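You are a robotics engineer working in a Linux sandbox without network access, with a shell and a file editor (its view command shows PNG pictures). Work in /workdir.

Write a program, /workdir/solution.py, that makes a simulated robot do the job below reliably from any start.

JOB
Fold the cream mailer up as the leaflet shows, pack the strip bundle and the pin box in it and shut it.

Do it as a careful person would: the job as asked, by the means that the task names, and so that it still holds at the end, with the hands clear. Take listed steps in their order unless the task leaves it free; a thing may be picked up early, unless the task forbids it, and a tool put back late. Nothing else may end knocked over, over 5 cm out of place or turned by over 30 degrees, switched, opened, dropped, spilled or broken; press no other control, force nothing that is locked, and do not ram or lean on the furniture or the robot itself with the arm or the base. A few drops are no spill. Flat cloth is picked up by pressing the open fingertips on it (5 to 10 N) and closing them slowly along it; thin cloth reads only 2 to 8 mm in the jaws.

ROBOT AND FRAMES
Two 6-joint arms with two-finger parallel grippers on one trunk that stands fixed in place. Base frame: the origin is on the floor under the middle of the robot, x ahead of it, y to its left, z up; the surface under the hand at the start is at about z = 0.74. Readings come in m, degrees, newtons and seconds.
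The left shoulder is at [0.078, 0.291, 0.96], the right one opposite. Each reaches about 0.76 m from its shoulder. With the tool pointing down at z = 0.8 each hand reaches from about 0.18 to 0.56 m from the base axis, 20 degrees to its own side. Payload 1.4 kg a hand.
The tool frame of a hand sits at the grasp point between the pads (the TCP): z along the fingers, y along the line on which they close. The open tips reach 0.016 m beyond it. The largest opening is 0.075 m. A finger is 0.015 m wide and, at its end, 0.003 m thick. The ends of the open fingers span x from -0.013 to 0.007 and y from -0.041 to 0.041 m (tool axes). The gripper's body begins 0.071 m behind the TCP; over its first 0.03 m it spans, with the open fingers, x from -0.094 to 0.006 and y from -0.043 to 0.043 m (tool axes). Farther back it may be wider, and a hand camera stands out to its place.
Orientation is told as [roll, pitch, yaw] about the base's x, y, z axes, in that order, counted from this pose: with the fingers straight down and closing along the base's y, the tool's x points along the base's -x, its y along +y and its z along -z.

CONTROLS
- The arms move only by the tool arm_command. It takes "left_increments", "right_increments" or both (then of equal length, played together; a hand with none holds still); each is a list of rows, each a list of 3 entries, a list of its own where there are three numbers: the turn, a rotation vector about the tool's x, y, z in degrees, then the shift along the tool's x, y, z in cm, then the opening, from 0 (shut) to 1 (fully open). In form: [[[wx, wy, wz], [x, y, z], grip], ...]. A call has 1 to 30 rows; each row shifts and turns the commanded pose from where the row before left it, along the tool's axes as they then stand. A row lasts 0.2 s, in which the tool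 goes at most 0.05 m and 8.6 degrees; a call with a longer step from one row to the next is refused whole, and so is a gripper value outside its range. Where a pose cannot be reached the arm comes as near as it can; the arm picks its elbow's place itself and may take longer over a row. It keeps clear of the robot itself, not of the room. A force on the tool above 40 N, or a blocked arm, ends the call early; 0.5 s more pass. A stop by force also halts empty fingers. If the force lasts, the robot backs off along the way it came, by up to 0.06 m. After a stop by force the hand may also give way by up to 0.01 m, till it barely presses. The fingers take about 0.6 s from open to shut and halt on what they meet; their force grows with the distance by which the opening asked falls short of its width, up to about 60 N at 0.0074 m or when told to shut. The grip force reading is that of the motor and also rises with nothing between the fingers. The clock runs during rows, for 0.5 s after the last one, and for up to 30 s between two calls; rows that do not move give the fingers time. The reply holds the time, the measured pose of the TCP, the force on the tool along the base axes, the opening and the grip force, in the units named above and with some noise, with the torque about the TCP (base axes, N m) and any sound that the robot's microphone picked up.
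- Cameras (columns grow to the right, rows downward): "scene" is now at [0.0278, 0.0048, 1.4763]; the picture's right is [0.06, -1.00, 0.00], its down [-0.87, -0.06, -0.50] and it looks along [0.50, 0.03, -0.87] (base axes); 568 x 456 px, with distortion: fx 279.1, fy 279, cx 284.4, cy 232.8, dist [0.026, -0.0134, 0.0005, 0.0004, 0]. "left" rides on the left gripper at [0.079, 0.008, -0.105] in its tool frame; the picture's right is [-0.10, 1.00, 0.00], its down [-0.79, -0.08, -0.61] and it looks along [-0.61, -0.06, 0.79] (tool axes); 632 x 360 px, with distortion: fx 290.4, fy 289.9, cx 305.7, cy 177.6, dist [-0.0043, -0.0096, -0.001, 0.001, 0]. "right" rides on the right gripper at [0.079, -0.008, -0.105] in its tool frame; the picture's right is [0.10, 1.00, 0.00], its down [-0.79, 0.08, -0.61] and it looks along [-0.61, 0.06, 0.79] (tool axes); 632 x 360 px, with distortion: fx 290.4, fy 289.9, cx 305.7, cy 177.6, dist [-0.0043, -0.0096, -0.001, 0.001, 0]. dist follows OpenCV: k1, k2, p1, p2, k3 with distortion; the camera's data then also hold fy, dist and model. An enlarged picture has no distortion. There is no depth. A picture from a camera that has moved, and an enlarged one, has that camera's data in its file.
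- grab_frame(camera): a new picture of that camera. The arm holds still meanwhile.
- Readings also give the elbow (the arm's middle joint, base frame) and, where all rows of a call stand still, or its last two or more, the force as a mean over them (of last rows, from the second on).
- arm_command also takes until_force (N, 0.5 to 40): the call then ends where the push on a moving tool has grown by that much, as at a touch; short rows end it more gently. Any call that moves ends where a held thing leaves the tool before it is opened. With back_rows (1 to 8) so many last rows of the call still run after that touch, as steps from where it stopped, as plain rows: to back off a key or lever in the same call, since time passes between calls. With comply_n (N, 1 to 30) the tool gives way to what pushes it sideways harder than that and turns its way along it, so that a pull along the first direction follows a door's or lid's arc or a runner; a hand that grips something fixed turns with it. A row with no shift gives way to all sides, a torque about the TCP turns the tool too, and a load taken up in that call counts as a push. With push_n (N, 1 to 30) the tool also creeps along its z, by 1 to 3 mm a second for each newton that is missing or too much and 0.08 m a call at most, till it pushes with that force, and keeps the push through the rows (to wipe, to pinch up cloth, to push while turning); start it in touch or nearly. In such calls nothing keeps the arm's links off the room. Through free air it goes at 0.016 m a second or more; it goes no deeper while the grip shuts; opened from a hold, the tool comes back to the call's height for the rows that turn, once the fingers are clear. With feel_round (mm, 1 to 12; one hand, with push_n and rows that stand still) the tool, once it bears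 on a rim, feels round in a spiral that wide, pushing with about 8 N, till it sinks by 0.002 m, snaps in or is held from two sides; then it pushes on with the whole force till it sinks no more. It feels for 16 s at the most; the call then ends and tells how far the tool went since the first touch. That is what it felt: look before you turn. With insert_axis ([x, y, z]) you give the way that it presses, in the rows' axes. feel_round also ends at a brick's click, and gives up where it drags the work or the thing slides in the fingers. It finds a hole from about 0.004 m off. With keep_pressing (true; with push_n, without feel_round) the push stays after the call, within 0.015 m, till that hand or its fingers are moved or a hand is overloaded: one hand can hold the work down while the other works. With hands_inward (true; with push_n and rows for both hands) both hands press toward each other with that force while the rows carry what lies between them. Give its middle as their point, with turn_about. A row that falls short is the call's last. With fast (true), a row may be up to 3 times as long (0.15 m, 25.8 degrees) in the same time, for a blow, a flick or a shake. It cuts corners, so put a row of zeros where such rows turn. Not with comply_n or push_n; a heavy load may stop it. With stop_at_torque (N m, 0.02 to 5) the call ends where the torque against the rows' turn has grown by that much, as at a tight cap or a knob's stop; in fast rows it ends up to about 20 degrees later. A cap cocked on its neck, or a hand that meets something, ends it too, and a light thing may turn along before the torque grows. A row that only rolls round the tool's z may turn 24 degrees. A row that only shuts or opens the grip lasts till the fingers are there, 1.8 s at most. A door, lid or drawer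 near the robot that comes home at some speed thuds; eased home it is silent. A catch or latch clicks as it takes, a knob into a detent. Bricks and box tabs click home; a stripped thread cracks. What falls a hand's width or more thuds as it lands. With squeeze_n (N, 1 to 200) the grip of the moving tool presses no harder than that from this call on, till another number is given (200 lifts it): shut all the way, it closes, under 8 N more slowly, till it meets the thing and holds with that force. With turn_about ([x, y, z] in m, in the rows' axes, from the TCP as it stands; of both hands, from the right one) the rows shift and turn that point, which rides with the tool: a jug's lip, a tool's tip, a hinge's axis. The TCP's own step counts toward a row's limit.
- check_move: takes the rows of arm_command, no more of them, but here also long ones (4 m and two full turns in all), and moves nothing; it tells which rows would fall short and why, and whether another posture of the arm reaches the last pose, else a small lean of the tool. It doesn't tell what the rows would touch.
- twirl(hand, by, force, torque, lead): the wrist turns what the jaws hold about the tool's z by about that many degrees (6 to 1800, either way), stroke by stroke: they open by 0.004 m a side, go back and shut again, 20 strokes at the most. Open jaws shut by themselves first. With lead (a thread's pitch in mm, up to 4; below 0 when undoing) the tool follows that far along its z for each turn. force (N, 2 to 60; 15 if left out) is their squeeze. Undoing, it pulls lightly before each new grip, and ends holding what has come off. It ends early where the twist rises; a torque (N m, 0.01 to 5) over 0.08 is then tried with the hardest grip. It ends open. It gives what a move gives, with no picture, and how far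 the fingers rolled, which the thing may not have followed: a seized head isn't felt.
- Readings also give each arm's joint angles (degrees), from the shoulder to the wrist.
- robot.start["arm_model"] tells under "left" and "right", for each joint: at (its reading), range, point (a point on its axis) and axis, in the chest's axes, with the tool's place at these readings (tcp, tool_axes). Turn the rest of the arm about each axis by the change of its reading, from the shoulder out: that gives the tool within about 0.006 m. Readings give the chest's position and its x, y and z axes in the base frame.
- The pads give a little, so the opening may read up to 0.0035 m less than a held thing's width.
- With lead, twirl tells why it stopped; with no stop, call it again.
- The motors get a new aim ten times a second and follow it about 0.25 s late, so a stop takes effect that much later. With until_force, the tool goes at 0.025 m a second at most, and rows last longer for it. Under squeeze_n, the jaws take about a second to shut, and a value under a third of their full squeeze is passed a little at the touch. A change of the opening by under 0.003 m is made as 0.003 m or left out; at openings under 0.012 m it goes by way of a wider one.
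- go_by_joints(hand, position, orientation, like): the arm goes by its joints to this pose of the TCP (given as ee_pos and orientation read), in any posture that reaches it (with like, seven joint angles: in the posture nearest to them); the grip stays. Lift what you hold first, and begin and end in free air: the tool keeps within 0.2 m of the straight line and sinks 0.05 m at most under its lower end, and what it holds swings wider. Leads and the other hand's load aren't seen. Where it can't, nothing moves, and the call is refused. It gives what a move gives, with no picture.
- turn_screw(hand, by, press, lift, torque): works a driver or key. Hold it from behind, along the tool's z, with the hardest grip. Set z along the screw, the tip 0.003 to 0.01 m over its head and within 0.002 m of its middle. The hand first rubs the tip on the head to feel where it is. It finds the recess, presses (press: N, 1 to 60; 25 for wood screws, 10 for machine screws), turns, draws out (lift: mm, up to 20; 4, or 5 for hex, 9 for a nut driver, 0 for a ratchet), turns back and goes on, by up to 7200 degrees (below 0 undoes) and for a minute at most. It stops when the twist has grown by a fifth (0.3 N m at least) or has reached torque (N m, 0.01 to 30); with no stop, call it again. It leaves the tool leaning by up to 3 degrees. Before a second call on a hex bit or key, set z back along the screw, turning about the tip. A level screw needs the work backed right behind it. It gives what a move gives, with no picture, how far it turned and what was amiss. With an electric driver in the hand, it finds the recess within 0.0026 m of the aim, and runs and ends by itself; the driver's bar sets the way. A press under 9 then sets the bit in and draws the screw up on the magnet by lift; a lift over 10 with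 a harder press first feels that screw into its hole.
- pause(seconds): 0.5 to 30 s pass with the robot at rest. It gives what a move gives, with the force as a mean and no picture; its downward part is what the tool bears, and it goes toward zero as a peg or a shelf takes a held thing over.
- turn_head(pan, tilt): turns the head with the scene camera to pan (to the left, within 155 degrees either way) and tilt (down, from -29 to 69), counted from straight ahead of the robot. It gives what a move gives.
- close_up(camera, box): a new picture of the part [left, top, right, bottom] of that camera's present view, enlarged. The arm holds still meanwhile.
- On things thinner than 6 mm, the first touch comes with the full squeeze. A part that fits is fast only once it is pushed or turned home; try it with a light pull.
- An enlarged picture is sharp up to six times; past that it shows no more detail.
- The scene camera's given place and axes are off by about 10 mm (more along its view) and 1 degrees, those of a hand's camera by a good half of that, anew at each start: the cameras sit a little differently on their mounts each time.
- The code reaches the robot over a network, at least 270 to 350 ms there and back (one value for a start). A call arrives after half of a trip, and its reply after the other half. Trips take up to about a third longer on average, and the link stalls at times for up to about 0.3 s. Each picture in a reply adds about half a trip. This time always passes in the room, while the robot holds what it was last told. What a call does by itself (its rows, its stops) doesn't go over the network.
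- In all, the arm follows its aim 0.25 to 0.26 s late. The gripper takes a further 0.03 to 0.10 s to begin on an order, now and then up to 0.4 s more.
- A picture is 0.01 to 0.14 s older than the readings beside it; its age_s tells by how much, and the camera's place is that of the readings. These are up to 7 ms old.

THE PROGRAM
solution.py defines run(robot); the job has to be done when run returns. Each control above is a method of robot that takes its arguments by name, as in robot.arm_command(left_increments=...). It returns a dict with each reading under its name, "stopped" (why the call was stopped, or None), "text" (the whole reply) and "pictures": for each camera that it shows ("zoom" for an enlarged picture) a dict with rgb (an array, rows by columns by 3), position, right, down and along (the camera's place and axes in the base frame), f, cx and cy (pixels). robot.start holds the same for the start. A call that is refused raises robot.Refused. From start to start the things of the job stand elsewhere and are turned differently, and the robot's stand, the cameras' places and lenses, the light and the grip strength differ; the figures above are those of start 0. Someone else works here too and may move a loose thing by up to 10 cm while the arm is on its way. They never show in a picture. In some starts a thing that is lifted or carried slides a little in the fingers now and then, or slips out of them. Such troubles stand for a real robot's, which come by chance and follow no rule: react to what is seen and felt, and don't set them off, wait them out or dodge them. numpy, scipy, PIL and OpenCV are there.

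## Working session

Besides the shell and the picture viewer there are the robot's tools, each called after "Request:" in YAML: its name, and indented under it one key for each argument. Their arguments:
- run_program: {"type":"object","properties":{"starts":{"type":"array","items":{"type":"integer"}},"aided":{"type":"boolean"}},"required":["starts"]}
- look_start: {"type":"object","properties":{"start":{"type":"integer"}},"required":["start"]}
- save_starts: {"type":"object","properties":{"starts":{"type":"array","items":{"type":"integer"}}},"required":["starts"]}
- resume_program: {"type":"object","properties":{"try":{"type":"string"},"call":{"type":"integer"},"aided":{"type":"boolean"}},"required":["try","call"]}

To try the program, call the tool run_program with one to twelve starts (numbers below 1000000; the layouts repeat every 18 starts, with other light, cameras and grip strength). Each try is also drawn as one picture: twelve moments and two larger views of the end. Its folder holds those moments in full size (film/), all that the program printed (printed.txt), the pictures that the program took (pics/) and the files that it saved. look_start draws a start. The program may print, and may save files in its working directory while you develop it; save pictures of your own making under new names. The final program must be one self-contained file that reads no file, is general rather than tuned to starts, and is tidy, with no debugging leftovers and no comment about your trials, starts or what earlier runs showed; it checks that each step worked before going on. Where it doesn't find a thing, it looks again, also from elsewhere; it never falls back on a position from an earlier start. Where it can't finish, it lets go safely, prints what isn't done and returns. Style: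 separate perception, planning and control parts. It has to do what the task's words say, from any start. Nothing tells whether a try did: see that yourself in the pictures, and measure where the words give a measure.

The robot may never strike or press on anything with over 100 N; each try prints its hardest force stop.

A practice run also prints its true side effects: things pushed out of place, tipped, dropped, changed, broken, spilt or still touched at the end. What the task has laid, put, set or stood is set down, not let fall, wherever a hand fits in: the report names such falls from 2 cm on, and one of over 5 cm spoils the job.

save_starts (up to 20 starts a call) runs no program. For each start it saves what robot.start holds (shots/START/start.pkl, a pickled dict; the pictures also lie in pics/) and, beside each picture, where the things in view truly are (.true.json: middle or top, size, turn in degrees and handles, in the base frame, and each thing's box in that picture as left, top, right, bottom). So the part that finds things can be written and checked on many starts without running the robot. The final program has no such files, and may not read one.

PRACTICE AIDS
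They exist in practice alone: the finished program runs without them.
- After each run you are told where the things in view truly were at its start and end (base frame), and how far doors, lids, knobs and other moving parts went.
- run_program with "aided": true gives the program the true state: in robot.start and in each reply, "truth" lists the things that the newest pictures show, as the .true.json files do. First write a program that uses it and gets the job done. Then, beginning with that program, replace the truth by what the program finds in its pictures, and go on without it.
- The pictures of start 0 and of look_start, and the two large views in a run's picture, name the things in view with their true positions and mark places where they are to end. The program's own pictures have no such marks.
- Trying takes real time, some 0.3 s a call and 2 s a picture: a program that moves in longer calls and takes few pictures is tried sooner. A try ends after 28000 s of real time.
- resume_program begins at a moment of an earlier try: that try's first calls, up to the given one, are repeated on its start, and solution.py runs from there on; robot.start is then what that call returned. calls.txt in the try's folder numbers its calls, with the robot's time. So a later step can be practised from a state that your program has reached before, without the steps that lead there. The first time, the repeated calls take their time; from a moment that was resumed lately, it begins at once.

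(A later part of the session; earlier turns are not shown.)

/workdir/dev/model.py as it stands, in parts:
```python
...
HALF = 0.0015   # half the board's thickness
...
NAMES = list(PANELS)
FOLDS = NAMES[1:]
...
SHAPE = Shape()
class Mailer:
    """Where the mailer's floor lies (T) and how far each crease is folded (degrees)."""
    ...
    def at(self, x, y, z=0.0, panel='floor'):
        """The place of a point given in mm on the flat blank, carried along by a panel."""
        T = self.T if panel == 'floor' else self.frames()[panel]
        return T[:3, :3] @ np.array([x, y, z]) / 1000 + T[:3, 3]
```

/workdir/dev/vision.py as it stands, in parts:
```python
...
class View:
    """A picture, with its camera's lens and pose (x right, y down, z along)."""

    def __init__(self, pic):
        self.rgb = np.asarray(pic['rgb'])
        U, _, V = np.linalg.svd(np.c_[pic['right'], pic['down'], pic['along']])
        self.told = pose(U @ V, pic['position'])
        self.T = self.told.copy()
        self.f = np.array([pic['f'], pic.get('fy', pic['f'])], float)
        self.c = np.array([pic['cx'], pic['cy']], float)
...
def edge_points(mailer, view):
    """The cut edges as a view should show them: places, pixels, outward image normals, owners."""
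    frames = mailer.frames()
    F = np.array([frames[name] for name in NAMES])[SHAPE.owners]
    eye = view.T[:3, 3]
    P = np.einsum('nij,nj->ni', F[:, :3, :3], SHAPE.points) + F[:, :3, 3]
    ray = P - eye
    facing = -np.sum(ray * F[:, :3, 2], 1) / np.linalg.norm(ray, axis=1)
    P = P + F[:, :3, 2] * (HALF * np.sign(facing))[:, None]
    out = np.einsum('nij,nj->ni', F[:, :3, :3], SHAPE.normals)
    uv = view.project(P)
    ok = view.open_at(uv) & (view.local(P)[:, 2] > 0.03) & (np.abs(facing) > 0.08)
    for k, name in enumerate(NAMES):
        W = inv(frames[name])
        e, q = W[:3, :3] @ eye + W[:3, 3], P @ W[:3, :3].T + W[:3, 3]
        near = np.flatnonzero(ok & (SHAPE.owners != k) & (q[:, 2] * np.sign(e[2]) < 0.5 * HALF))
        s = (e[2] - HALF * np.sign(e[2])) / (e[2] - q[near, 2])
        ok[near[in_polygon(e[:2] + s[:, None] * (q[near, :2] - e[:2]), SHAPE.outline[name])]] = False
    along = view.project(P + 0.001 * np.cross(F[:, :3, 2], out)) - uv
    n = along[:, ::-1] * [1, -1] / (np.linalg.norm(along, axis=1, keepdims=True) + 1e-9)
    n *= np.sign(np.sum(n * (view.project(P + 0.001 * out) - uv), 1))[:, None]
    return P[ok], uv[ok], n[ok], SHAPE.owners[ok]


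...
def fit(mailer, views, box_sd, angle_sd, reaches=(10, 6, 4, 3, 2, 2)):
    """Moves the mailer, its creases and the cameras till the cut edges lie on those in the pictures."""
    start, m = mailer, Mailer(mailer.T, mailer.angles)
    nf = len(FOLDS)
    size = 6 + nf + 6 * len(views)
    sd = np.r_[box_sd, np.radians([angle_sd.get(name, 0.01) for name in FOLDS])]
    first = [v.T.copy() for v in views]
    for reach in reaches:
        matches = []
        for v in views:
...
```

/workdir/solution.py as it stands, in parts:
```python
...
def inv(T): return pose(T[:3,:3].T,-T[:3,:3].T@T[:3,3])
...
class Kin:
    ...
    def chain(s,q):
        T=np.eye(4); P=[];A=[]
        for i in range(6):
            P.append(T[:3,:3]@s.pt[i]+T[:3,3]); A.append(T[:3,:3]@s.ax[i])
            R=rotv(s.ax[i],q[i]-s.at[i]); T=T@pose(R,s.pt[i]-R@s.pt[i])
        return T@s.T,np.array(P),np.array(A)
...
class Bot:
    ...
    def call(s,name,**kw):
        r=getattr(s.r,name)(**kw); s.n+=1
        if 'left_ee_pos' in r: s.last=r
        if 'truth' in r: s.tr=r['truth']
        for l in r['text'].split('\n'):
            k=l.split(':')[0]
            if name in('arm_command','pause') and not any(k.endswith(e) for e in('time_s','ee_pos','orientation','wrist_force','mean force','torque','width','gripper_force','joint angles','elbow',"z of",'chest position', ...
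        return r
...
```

View /workdir/tmp/a.png

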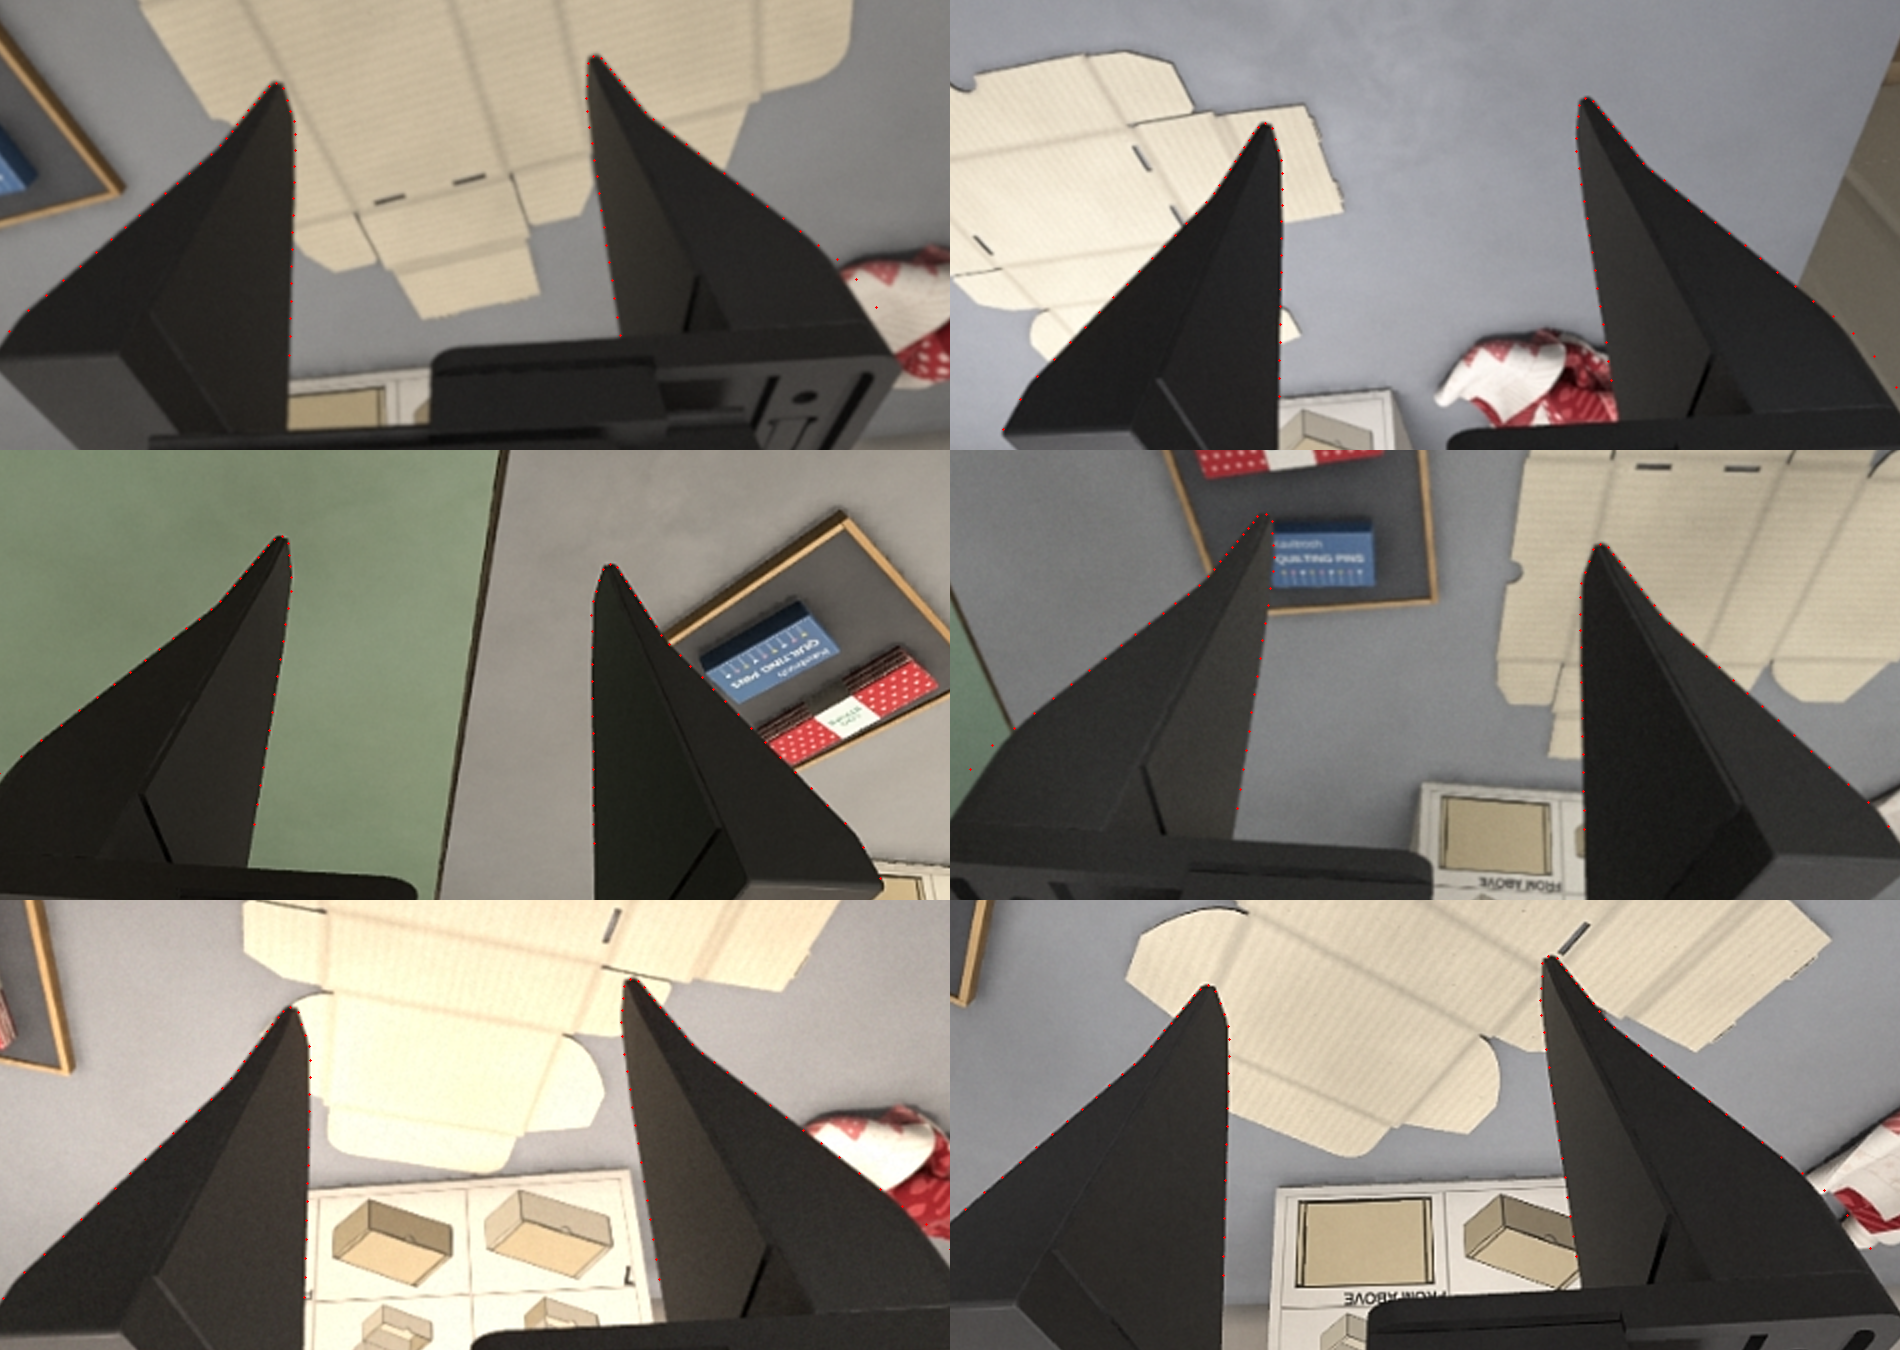

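```bash
cd /workdir && mkdir -p src states && cat > src/a_geo.py <<'EOF'
import math
from collections import namedtuple

import cv2
import numpy as np
from scipy.ndimage import map_coordinates
from scipy.optimize import least_squares
from scipy.spatial.transform import Rotation

MM = 0.001
X, Y, Z = np.eye(3)


class Trouble(Exception):
    """A step cannot be carried on as planned."""


# ================================================================ geometry

def unit(v):
    v = np.asarray(v, float)
    return v / np.linalg.norm(v)


def turn(axis, degrees):
    x, y, z = unit(axis)
    K = np.array([[0, -z, y], [z, 0, -x], [-y, x, 0]])
    a = math.radians(degrees)
    return np.eye(3) + math.sin(a) * K + (1 - math.cos(a)) * K @ K


def turn_vector(R):
    return Rotation.from_matrix(R).as_rotvec()


def angle_between(A, B):
    return math.degrees(np.linalg.norm(turn_vector(A[:3, :3].T @ B[:3, :3])))


def wrapped(degrees):
    return (degrees + 180) % 360 - 180


def pose(R, p):
    T = np.eye(4)
    T[:3, :3], T[:3, 3] = R, p
    return T


def inverse(T):
    return pose(T[:3, :3].T, -T[:3, :3].T @ T[:3, 3])


def carried(T, points):
    return np.asarray(points, float) @ T[:3, :3].T + T[:3, 3]


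def shifted(T, by):
    return pose(T[:3, :3], T[:3, 3] + by)


def swung(axis, degrees, about):
    R = turn(axis, degrees)
    return pose(R, about - R @ about)


def between(A, B, share):
    R = A[:3, :3] @ Rotation.from_rotvec(share * turn_vector(A[:3, :3].T @ B[:3, :3])).as_matrix()
    return pose(R, A[:3, 3] + share * (B[:3, 3] - A[:3, 3]))


def twist(d, about):
    """The motion made of a small turn d[:3] about a point and a shift d[3:]."""
    R = Rotation.from_rotvec(d[:3]).as_matrix()
    return pose(R, about - R @ about + d[3:])


def untwist(A, B, about):
    """The turn about a point and the shift that take pose B to pose A."""
    D = A @ inverse(B)
    return np.r_[turn_vector(D[:3, :3]), carried(D, about) - about]


def spread(degrees, mm):
    """Standard deviations of a pose: three turns, three shifts."""
    return np.r_[np.radians(np.broadcast_to(degrees, 3)), MM * np.broadcast_to(mm, 3)]


def heading(v):
    return math.degrees(math.atan2(v[1], v[0]))


def level(degrees):
    return turn(Z, degrees)[:, 0]


def in_polygon(xy, loop):
    a, b = loop[None], np.roll(loop, -1, 0)[None]
    x, y = xy[:, :1], xy[:, 1:2]
    spans = (a[..., 1] > y) != (b[..., 1] > y)
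    cross = a[..., 0] + (y - a[..., 1]) * (b[..., 0] - a[..., 0]) / (b[..., 1] - a[..., 1] + 1e-12)
    return np.sum(spans & (x < cross), 1) % 2 == 1


EOF
sed -e 's/rotv(/turn(/' -e 's/^# -* the mailer/# ================================================================ the mailer/' dev/model.py > src/b_model.py; printf '\n\n' >> src/b_model.py
cat > src/c_vision.py <<'EOF'
# ================================================================ perception

class View:
    """A picture, with its camera's lens and pose (x right, y down, z along)."""

    def __init__(self, picture):
        self.rgb = np.asarray(picture['rgb'])
        U, _, V = np.linalg.svd(np.c_[picture['right'], picture['down'], picture['along']])
        self.told = pose(U @ V, picture['position'])
        self.T = self.told.copy()
        self.f = np.array([picture['f'], picture.get('fy', picture['f'])], float)
        self.c = np.array([picture['cx'], picture['cy']], float)
        self.dist = np.array(picture.get('dist', np.zeros(5)), float)
        self.size = np.array(self.rgb.shape[1::-1])
        self.smooth = cv2.GaussianBlur(self.rgb.astype(np.float32), (0, 0), 0.7)
        self.light = np.log(self.smooth[..., 0] + 25)
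        self.hidden = np.zeros(self.rgb.shape[:2], bool)
        self.spread = spread(1e-4, 1e-3)

    def local(self, points):
        return (points - self.T[:3, 3]) @ self.T[:3, :3]

    def pixel(self, C):
        z = np.maximum(C[..., 2], 1e-3)
        x, y = np.clip(C[..., 0] / z, -1.6, 1.6), np.clip(C[..., 1] / z, -1.6, 1.6)
        k1, k2, p1, p2, k3 = self.dist
        r2 = x * x + y * y
        k = 1 + r2 * (k1 + r2 * (k2 + r2 * k3))
        xy = np.stack([x * k + 2 * p1 * x * y + p2 * (r2 + 2 * x * x),
                       y * k + p1 * (r2 + 2 * y * y) + 2 * p2 * x * y], -1)
        return xy * self.f + self.c

    def project(self, points):
        return self.pixel(self.local(points))

    def rays(self, uv):
        uv = np.asarray(uv, float)
        C = np.concatenate([(uv - self.c) / self.f, np.ones(uv.shape[:-1] + (1,))], -1)
        for _ in range(5):
            C[..., :2] += (uv - self.pixel(C)) / self.f
        return C @ self.T[:3, :3].T

    def on_plane(self, uv, z):
        d = self.rays(uv)
        return self.T[:3, 3] + d * ((z - self.T[2, 3]) / d[..., 2:])

    def sample(self, image, uv):
        return map_coordinates(image, [uv[..., 1], uv[..., 0]], order=1, mode='nearest')

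    def open_at(self, uv, margin=3):
        inside = np.all((uv > margin) & (uv < self.size - 1 - margin), -1)
        ij = np.clip(np.rint(uv).astype(int), 0, self.size - 1)
        return inside & ~self.hidden[ij[..., 1], ij[..., 0]]

    def slope(self, points, normals):
        """How far each point moves along its image normal (pixels) for a shift of the point (m)."""
        C, n = self.local(points), normals * self.f
        return (np.c_[n, -np.sum(n * C[:, :2], 1) / C[:, 2]] / C[:, 2:]) @ self.T[:3, :3].T

    def hide(self, points, margin=3):
        """Marks the hull of some points as hidden."""
        points = points[self.local(points)[:, 2] > 0.004]
        if len(points) > 2:
            mask = np.zeros(self.hidden.shape, np.uint8)
            hull = cv2.convexHull(np.rint(self.project(points)).astype(np.int32))
            cv2.fillConvexPoly(mask, hull, 1)
            cv2.polylines(mask, [hull], True, 1, 2 * margin + 1)
            self.hidden |= mask > 0


def find_edges(view, image, uv, normals, reach):
    """Along each normal, the offset in pixels of the best high-to-low step, and whether there is one."""
    s = np.arange(-reach - 1, reach + 1.01, 0.5)
    line = uv[:, None] + normals[:, None] * s[None, :, None]
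    across = normals[:, None, ::-1] * [1, -1]
    value = sum(view.sample(image, line + k * across) for k in (-1.5, 0, 1.5)) / 3
    drop = value[:, :-4] - value[:, 4:]
    s = s[2:-2]
    peak = (drop[:, 1:-1] >= drop[:, :-2]) & (drop[:, 1:-1] >= drop[:, 2:]) & view.open_at(line[:, 3:-3])
    score = np.where(peak, np.minimum(drop[:, 1:-1], 0.2) * np.exp(-0.5 * (s[1:-1] / reach) ** 2), 0)
    k = score.argmax(1) + 1
    i = np.arange(len(k))
    a, b, c = drop[i, k - 1], drop[i, k], drop[i, k + 1]
    fine = np.clip(0.5 * (a - c) / np.minimum(a - 2 * b + c, -1e-9), -0.5, 0.5)
    return s[k] + 0.5 * fine, score.max(1) > 0.03


def robust_step(J, errors, H0, pull, reach):
    """One step of a fit that discounts stray edges; gives the step and its information matrix."""
    step = np.zeros(len(H0))
    for scale in (reach, 0.5 * reach, 0.3 * reach, 0.3 * reach):
        w = 1 / (1 + ((errors - J @ step) / max(scale, 0.7)) ** 2) ** 2 / max(1.0, 0.4 * reach) ** 2
        H = H0 + J.T @ (J * w[:, None])
        step = np.linalg.solve(H, J.T @ (w * errors) - H0 @ pull)
    return step, H


# The outline of one finger as the hand's camera sees it: tool x, distance from the pad, tool z (mm).
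FINGER_OUTLINE = np.array([(-45, 1.7, -29), (-7.2, 0, 16), (6, 0, 16), (6, 2.6, 16), (6.1, 7.3, -10.6), (6.6, 24.5, -52.9)])
TIP = np.array([0, 0, 0.016])


def fit_mount(view, mount, width):
    """The camera's pose in the tool frame, from where the open fingers show. None if they do not."""
    cuts = [(i, (k + 0.5) / count) for i, count in enumerate((14, 4, 1, 10, 14)) for k in range(count)]
    along = np.array([FINGER_OUTLINE[i + 1] - FINGER_OUTLINE[i] for i, _ in cuts]) * MM
    points = np.array([FINGER_OUTLINE[i] * MM + s * d for (i, s), d in zip(cuts, along)]) + Y * width / 2
    points, along = np.r_[points, points * [1, -1, 1]], np.r_[along, along * [-1, 1, -1]]
    dark = -np.log(view.smooth.mean(2) + 60)
    H0 = np.diag(spread(0.5, 6) ** -2)
    view.T = mount.copy()
    for reach in (30, 25, 20, 14, 10, 6, 4, 3, 2, 2):
        uv = view.project(points)
        t = view.project(points + 0.01 * along) - uv
        normals = t[:, ::-1] * [1, -1] / np.linalg.norm(t, axis=1, keepdims=True)
        normals *= np.sign(normals[25, 0])
        offset, ok = find_edges(view, dark, uv, normals, reach)
        g = view.slope(points, normals)
        step, _ = robust_step(-np.c_[np.cross(points - TIP, g), g][ok], offset[ok], H0, untwist(view.T, mount, TIP), reach)
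        view.T = twist(step, TIP) @ view.T
    return view.T.copy() if np.mean(ok & (np.abs(offset) < 1.2)) > 0.8 else None


def block(x, y, z):
    return np.array([(a, b, c) for a in x for b in y for c in z], float) * MM


def hand_parts(width):
    """The gripper as convex parts (corner points in the tool frame)."""
    sections = [(16, -7.2, 0, 2.6), (-10.6, -29.5, 1, 7.3), (-38, -53, 2, 18.5), (-56, -94, 2.5, 25), (-64, -94, 2.5, 25)]
    rings = [block((back, 6.3), (inner, outer), (z,)) + Y * width / 2 for z, back, inner, outer in sections]
    finger = [np.r_[a, b] for a, b in zip(rings, rings[1:])]
    rack = max(48, width / 2 / MM + 25)
    return finger + [part * [1, -1, 1] for part in finger] + [
        block((-96, 8), (-rack, rack), (-62, -92)), block((-74, -14), (-30, 30), (-92, -190)),
        block((72, 98), (-14, 14), (-100, -130)), block((-14, 72), (-8, 8), (-116, -130))]


def edge_points(mailer, view):
    """The cut edges as a view should show them: places, pixels, outward image normals, owners."""
    frames = mailer.frames()
    F = np.array([frames[name] for name in NAMES])[SHAPE.owners]
    eye = view.T[:3, 3]
    P = np.einsum('nij,nj->ni', F[:, :3, :3], SHAPE.points) + F[:, :3, 3]
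    ray = P - eye
    facing = -np.sum(ray * F[:, :3, 2], 1) / np.linalg.norm(ray, axis=1)
    P = P + F[:, :3, 2] * (HALF * np.sign(facing))[:, None]
    out = np.einsum('nij,nj->ni', F[:, :3, :3], SHAPE.normals)
    uv = view.project(P)
    ok = view.open_at(uv) & (view.local(P)[:, 2] > 0.03) & (np.abs(facing) > 0.08)
    for k, name in enumerate(NAMES):
        W = inverse(frames[name])
        e, q = carried(W, eye), carried(W, P)
        near = np.flatnonzero(ok & (SHAPE.owners != k) & (q[:, 2] * np.sign(e[2]) < 0.5 * HALF))
        s = (e[2] - HALF * np.sign(e[2])) / (e[2] - q[near, 2])
        ok[near[in_polygon(e[:2] + s[:, None] * (q[near, :2] - e[:2]), SHAPE.outline[name])]] = False
    along = view.project(P + 0.001 * np.cross(F[:, :3, 2], out)) - uv
    n = along[:, ::-1] * [1, -1] / (np.linalg.norm(along, axis=1, keepdims=True) + 1e-9)
    n *= np.sign(np.sum(n * (view.project(P + 0.001 * out) - uv), 1))[:, None]
    return P[ok], uv[ok], n[ok], SHAPE.owners[ok]


def fit_mailer(start, views, box_spread, angle_spread, reaches=(10, 6, 4, 3, 2, 2)):
    """Moves the mailer, its creases and the cameras till the cut edges lie on those in the pictures."""
    m = Mailer(start.T, start.angles)
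    nf = len(FOLDS)
    size = 6 + nf + 6 * len(views)
    sd = np.concatenate([box_spread, np.radians([angle_spread.get(name, 0.01) for name in FOLDS])] + [v.spread for v in views])
    first = [v.T.copy() for v in views]
    for reach in reaches:
        frames = m.frames()
        pull = np.concatenate([untwist(m.T, start.T, m.T[:3, 3]), np.radians([m.angles[k] - start.angles[k] for k in FOLDS])]
                              + [untwist(v.T, T, v.T[:3, 3]) for v, T in zip(views, first)])
        rows, errors, m.support = [], [], []
        for i, v in enumerate(views):
            P, uv, n, owner = edge_points(m, v)
            offset, ok = find_edges(v, v.light, uv, n, reach) if len(P) else (np.zeros(0), np.zeros(0, bool))
            m.support.append((int(np.sum(ok & (np.abs(offset) < 1.2))), len(ok)))
            P, n, owner = P[ok], n[ok], owner[ok]
            g = v.slope(P, n)
            J = np.zeros((len(P), size))
            J[:, :6] = np.c_[np.cross(P - m.T[:3, 3], g), g]
            for j, name in enumerate(FOLDS):
                T, (at, axis) = frames[name], SHAPE.hinge[name]
                J[:, 6 + j] = SHAPE.moved_by[owner, j] * (np.cross(P - carried(T, at), g) @ (T[:3, :3] @ axis))
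            J[:, 6 + nf + 6 * i:12 + nf + 6 * i] = -np.c_[np.cross(P - v.T[:3, 3], g), g]
            rows.append(J)
            errors.append(offset[ok])
        step, H = robust_step(np.vstack(rows), np.concatenate(errors), np.diag(sd ** -2), pull, reach)
        m.T = twist(step[:6], m.T[:3, 3]) @ m.T
        for j, name in enumerate(FOLDS):
            m.angles[name] += math.degrees(step[6 + j])
        for i, v in enumerate(views):
            v.T = twist(step[6 + nf + 6 * i:12 + nf + 6 * i], v.T[:3, 3]) @ v.T
    m.cov = np.linalg.inv(H)
    return m


EOF
cat > src/e_arm.py <<'EOF'
# ================================================================ control

JOINTS = [0, 1, 3, 4, 5, 6]                                # the readings that belong to real joints
GAIN = np.array([80.0, 80, 80, 10, 10, 10])                # N m per radian of lag
OPEN = 0.075
TOOL_DOWN = np.diag([-1.0, 1, -1])

# One stop on a hand's way: tool pose, opening, and the force it is to exert at a point of the tool.
Stop = namedtuple('Stop', 'T width push at', defaults=(np.zeros(3), TIP))


class Chain:
    """An arm's joints as the robot describes them."""

    def __init__(self, model, chest):
        self.zero = np.array(model['at'])[JOINTS]
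        self.limits = np.array(model['range'])[JOINTS]
        self.points = np.array(model['point'])[JOINTS] + chest
        self.axes = np.array([unit(model['axis'][j]) for j in JOINTS])
        U, _, V = np.linalg.svd(np.array(model['tool_axes']).T)
        self.tool = pose(U @ V, np.array(model['tcp']) + chest)

    def place(self, q):
        """The tool pose, and a point on each joint's axis and the axes."""
        T, points, axes = np.eye(4), [], []
        for point, axis, angle in zip(self.points, self.axes, q - self.zero):
            points.append(carried(T, point))
            axes.append(T[:3, :3] @ axis)
            T = T @ swung(axis, angle, point)
        return T @ self.tool, np.array(points), np.array(axes)

    def solve(self, T, q, limits):
        """Joint angles near q that give this tool pose, and what is missing (m, with turns at 0.2 m)."""
        q = np.array(q, float)
        for _ in range(40):
            F, points, axes = self.place(q)
            e = np.r_[T[:3, 3] - F[:3, 3], 0.2 * turn_vector(T[:3, :3] @ F[:3, :3].T)]
            if np.linalg.norm(e) < 1e-4:
                break
            J = np.r_[np.cross(axes, F[:3, 3] - points).T, 0.2 * axes.T]
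            d = np.degrees(np.linalg.solve(J.T @ J + 1e-4 * np.eye(6), J.T @ e))
            new = np.clip(q + d * min(1, 25 / np.abs(d).max()), limits[:, 0], limits[:, 1])
            if np.abs(new - q).max() < 0.005:
                break
            q = new
        return q, np.linalg.norm(e)


class Link:
    """The robot, with its latest readings."""

    def __init__(self, robot):
        self.robot, self.reading = robot, robot.start

    def call(self, name, **arguments):
        reply = getattr(self.robot, name)(**arguments)
        if 'left_ee_pos' in reply:
            self.reading = reply
        return reply


class Arm:
    """One arm, moved in true coordinates: the errors of its readings, its friction and its give are allowed for."""

    def __init__(self, link, side):
        self.link, self.side = link, side
        start = link.reading
        self.chain = Chain(start['arm_model'][side], np.array(start['chest position']))
        self.base = self.chain.points[0] * [1, 1, 0]
        self.offset = np.zeros(6)
        self.friction = np.array([0.25, 0.85, 0.55, 0.65, 0.55, 0.5])
        self.told_mount = inverse(self.chain.place(self.angles())[0]) @ View(start['pictures'][side]).told
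        self.mount = self.told_mount.copy()
        self.width = self.read('width')
        self.take_up()

    def read(self, name):
        return np.array(self.link.reading[f'{self.side}_{name}'])

    def angles(self):
        return self.read('joint angles')[JOINTS]

    def pose_at(self, q):
        return self.chain.place(q + self.offset)[0]

    def pose(self):
        return self.pose_at(self.angles())

    def take_up(self):
        """Takes the present posture for what is wanted and commanded."""
        self.wanted, self.lead = self.angles(), np.zeros(6)
        self.aim = self.chain.place(self.wanted)[0]

    def solve(self, T, near=None, margin=3):
        """The readings at which the tool truly has this pose, or None."""
        limits = self.chain.limits + self.offset[:, None] + [margin, -margin]
        q, missing = self.chain.solve(T, (self.chain.zero if near is None else near) + self.offset, limits)
        return q - self.offset if missing < 5e-4 else None

    def give(self, q, push, at):
        """How far each joint has to be commanded past its place for the tool to exert a force."""
        T, points, axes = self.chain.place(q + self.offset)
        return np.degrees(np.cross(axes, carried(T, at) - points) @ push / GAIN)

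    def _rows(self, commands, widths):
        rows = []
        for q, width in zip(commands, widths):
            goal, start = self.chain.place(np.clip(q, *self.chain.limits.T))[0], self.aim
            count = math.ceil(max(1, np.linalg.norm(goal[:3, 3] - start[:3, 3]) / 0.048, angle_between(start, goal) / 8.3))
            for k in range(count):
                T = between(start, goal, (k + 1) / count)
                D = inverse(self.aim) @ T
                rows.append([np.degrees(turn_vector(D[:3, :3])).tolist(), (100 * D[:3, 3]).tolist(),
                             float(np.clip(width / OPEN, 0, 1))])
                self.aim = T
        return rows

    def _send(self, commands, widths, **options):
        rows = self._rows(commands, widths)
        self.width = widths[-1]
        for k in range(0, len(rows), 30):
            reply = self.link.call('arm_command', **{f'{self.side}_increments': rows[k:k + 30]}, **options)
            if reply['stopped'] or any('out of reach' in key for key in reply):
                self.take_up()
                raise Trouble(f'the {self.side} arm was stopped: {reply["stopped"] or "out of reach"}')

    def play(self, postures, widths, extras=None, **options):
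        """Runs through postures, each commanded ahead by the joints' friction."""
        commands = []
        for k, q in enumerate(postures):
            self.lead = np.clip(self.lead + 4 * (q - self.wanted), -self.friction, self.friction)
            self.wanted = q
            commands.append(q + self.lead + (0 if extras is None else extras[k]))
        self._send(commands, widths, **options)

    def follow(self, stops, **options):
        """Runs through stops, one to a row."""
        postures, q = [], self.wanted
        for stop in stops:
            q = self.solve(stop.T, q, margin=1)
            if q is None:
                raise Trouble(f'the {self.side} arm does not reach')
            postures.append(q)
        self.play(postures, [s.width for s in stops], [self.give(q, s.push, s.at) for q, s in zip(postures, stops)], **options)

    def swing_to(self, q, width=None):
        """Goes to a posture by the joints."""
        start, goal = self.pose_at(self.wanted), self.pose_at(q)
        count = math.ceil(max(2, np.linalg.norm(goal[:3, 3] - start[:3, 3]) / 0.032, np.abs(q - self.wanted).max() / 6.5))
        shares = np.r_[np.arange(1, count), count - 0.3, count] / count
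        self.play([self.wanted + s * (q - self.wanted) for s in shares], [self.width if width is None else width] * len(shares))

    def settle(self, within=1.0 * MM):
        """Nudges the joints that friction has left short, till the fingertips are where they are wanted."""
        for _ in range(4):
            miss = untwist(self.pose_at(self.wanted), self.pose(), carried(self.pose(), TIP))
            if np.linalg.norm(miss[3:]) < within and np.linalg.norm(miss[:3]) < 15 * within:
                break
            short = self.wanted - self.angles()
            same_way = short * self.lead > 0
            nudged = np.where(same_way, self.lead + short, np.sign(short) * self.friction * 0.9)
            self.lead = np.where(np.abs(short) > 0.12, nudged, self.lead)
            self._send([self.wanted + self.lead], [self.width])

    def look(self):
        """A picture from the hand's camera, placed by the calibration, with the hand itself masked."""
        view = View(self.link.call('grab_frame', camera=self.side)['pictures'][self.side])
        view.q = self.angles()
        tool = self.pose()
        view.T = tool @ self.mount
        for part in hand_parts(float(self.read('width')))[:9]:
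            view.hide(carried(tool, part))
        return view


def line(a, b, step=0.02, degrees=6.0):
    """The stops from one stop (left out) to another."""
    count = math.ceil(max(1, np.linalg.norm(b.T[:3, 3] - a.T[:3, 3]) / step, angle_between(a.T, b.T) / degrees))
    shares = np.arange(1, count + 1) / count
    return [Stop(between(a.T, b.T, s), a.width + s * (b.width - a.width), a.push + s * (b.push - a.push), b.at) for s in shares]


def tool_axes(along, closing):
    """The tool's turn with the fingers along one direction, closing along another."""
    z = unit(along)
    y = unit(closing - z * (closing @ z))
    return np.c_[np.cross(y, z), y, z]


def tool_at(R, place, point=TIP):
    """The tool pose that puts a point of the tool at a place."""
    return pose(R, place - R @ point)


EOF
cat > dev/dev.py <<'EOF'
# ---- development helpers
import pickle, os, glob
np.set_printoptions(precision=2, suppress=True, linewidth=200)
TRUE = {'front': 'front wall', 'back': 'back wall', 'lid': 'lid', 'tuck': 'tuck flap'}
for _t, _w in (('+', 'right'), ('-', 'left')):
    TRUE.update({'ear_f' + _t: _w + ' front ear', 'ear_b' + _t: _w + ' back ear', 'outer' + _t: _w + ' outer wall', 'top' + _t: _w + ' wall top', 'inner' + _t: _w + ' inner wall', 'wing' + _t: _w + ' lid wing'})
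def things(reply): return {t['name'].replace('cream mailer ', ''): t for t in reply.get('truth', [])}
def true_angles(reply):
    t = things(reply); return {k: t[n]['now'] for k, n in TRUE.items() if n in t}
def true_pose(reply):
    m = things(reply)['cream mailer']; return pose(turn(Z, m['yaw']), np.r_[m['centre'][:2], 0.7415])
def overlay(mailer, view, scale=1):
    im = cv2.resize(view.rgb, None, fx=scale, fy=scale, interpolation=cv2.INTER_CUBIC).copy()
    im[cv2.resize(view.hidden.astype(np.uint8), None, fx=scale, fy=scale) > 0, 2] = 90
    P, uv, n, owner = edge_points(mailer, view)[:4]
    if len(P):
        offset, ok = find_edges(view, view.light, uv, n, 2)
        for p, good in zip((uv + 0.5) * scale - 0.5, ok & (np.abs(offset) < 1.2)):
            cv2.circle(im, tuple(np.rint(p * 8).astype(int)), 10, (0, 200, 0) if good else (255, 0, 0), -1, cv2.LINE_AA, 3)
    return im
_call = Link.call
def _logged(self, name, **kw):
    r = _call(self, name, **kw); self.n = getattr(self, 'n', 0) + 1
    if 'truth' in r: self.truth = r
    for l in r['text'].split('\n'):
        k = l.split(':')[0]
        if name in ('arm_command', 'pause', 'go_by_joints') and not any(k.endswith(e) for e in ('time_s', 'ee_pos', 'orientation', 'wrist_force', 'mean force', 'torque', 'width', 'gripper_force', 'joint angles', 'elbow', 'z of', 'chest position', 'chest axes', 'tilt', 'pressing with')): print('   #', self.n, l[:250])
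    return r
Link.call = _logged
def ang(link, *names):
    a = true_angles(link.truth); m = things(link.truth).get('cream mailer')
    return ' '.join(f'{k}={v:.0f}' for k, v in a.items() if (k in names if names else abs(v) > 0.7)) + (f" | {m['centre']} {m['yaw']} t{m['tilt']}" if m else '')
def show(arm, tag=''):
    d = untwist(arm.pose(), arm.pose_at(arm.wanted), carried(arm.pose(), TIP))
    print(f'{arm.link.n:3d} {tag:10s} miss', (d[3:] * 1000).round(1), np.degrees(d[:3]).round(1), 'F', arm.read('wrist_force'), 'w', arm.read('width'), 'g', arm.read('gripper_force'), ang(arm.link))
def zoom(link, scene, p, half=60):
    u, v = scene.project(np.asarray(p))
    return link.call('close_up', camera='scene', box=[int(max(0, u - half)), int(max(0, v - half * 0.8)), int(u + half), int(v + half * 0.8)])
def _key(r): return '/workdir/states/%.1f_%s.pkl' % (r['time_s'], '_'.join('%.4f' % x for x in r['left_ee_pos']))
def save(link, state, tag):
    link.call('pause', seconds=0.5); robot = link.robot; link.robot = None
    pickle.dump((link, state), open(_key(link.reading), 'wb')); link.robot = robot
    print(f'== checkpoint {tag}: call {link.n}')
def load(robot):
    if not robot.start['time_s']: return None, None
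    link, state = pickle.load(open(_key(robot.start), 'rb')); link.robot = robot; link.reading = robot.start
    return link, state
EOF
cat > dev/e6.py <<'EOF'
def run(robot):
    link=Link(robot); arm=Arm(link,'left'); rng=np.random.default_rng(3)
    m=Mailer(true_pose(robot.start)); c=m.at(0,30)
    rad=unit((c-arm.base)*[1,1,0]); tan=np.cross(Z,rad)
    mount=fit_mount(View(robot.start['pictures']['left']),arm.mount,0.075); print(untwist(mount,arm.mount,TIP)*1000)
    arm.mount=mount; out=[]; n=0
    while n<22:
        R=turn(rad,rng.uniform(-50,50))@turn(tan,-rng.uniform(-5,40))@turn(Z,rng.uniform(-100,100))@tool_axes(-Z,tan)
        look=R@arm.mount[:3,2]
        T=tool_at(R,c+np.r_[rng.uniform(-.05,.05,2),0]-look*rng.uniform(.2,.28),arm.mount[:3,3]); q=arm.solve(T,margin=6)
        P=carried(T,np.vstack(hand_parts(OPEN)))
        if q is None or look[2]>-0.55 or P[:,2].min()<0.79 or P[:,0].min()<0.2 or P[:,0].max()>m.T[0,3]+0.2: continue
        n+=1
        arm.swing_to(q); show(arm,'went'); e0=arm.angles()-q; lead=arm.lead.copy(); k=link.n
        if n%2: arm.settle(); show(arm,f'settled {link.n-k}')
        v=arm.look(); out.append((v,arm.lead.copy(),e0,lead))
    pickle.dump((robot.start,arm.chain,arm.mount,out),open('cal.pkl','wb'))
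EOF
cat > mk.sh <<'EOF'
#!/bin/bash
# mk.sh [experiment]: build solution.py (with dev helpers if an experiment is named)
cd /workdir
if [ -n "$1" ]; then cat src/*.py dev/dev.py dev/$1.py > solution.py; else cat src/*.py > solution.py; fi
python3 -m py_compile solution.py && echo built
EOF
chmod +x mk.sh; ./mk.sh e6
```

```text
built
```

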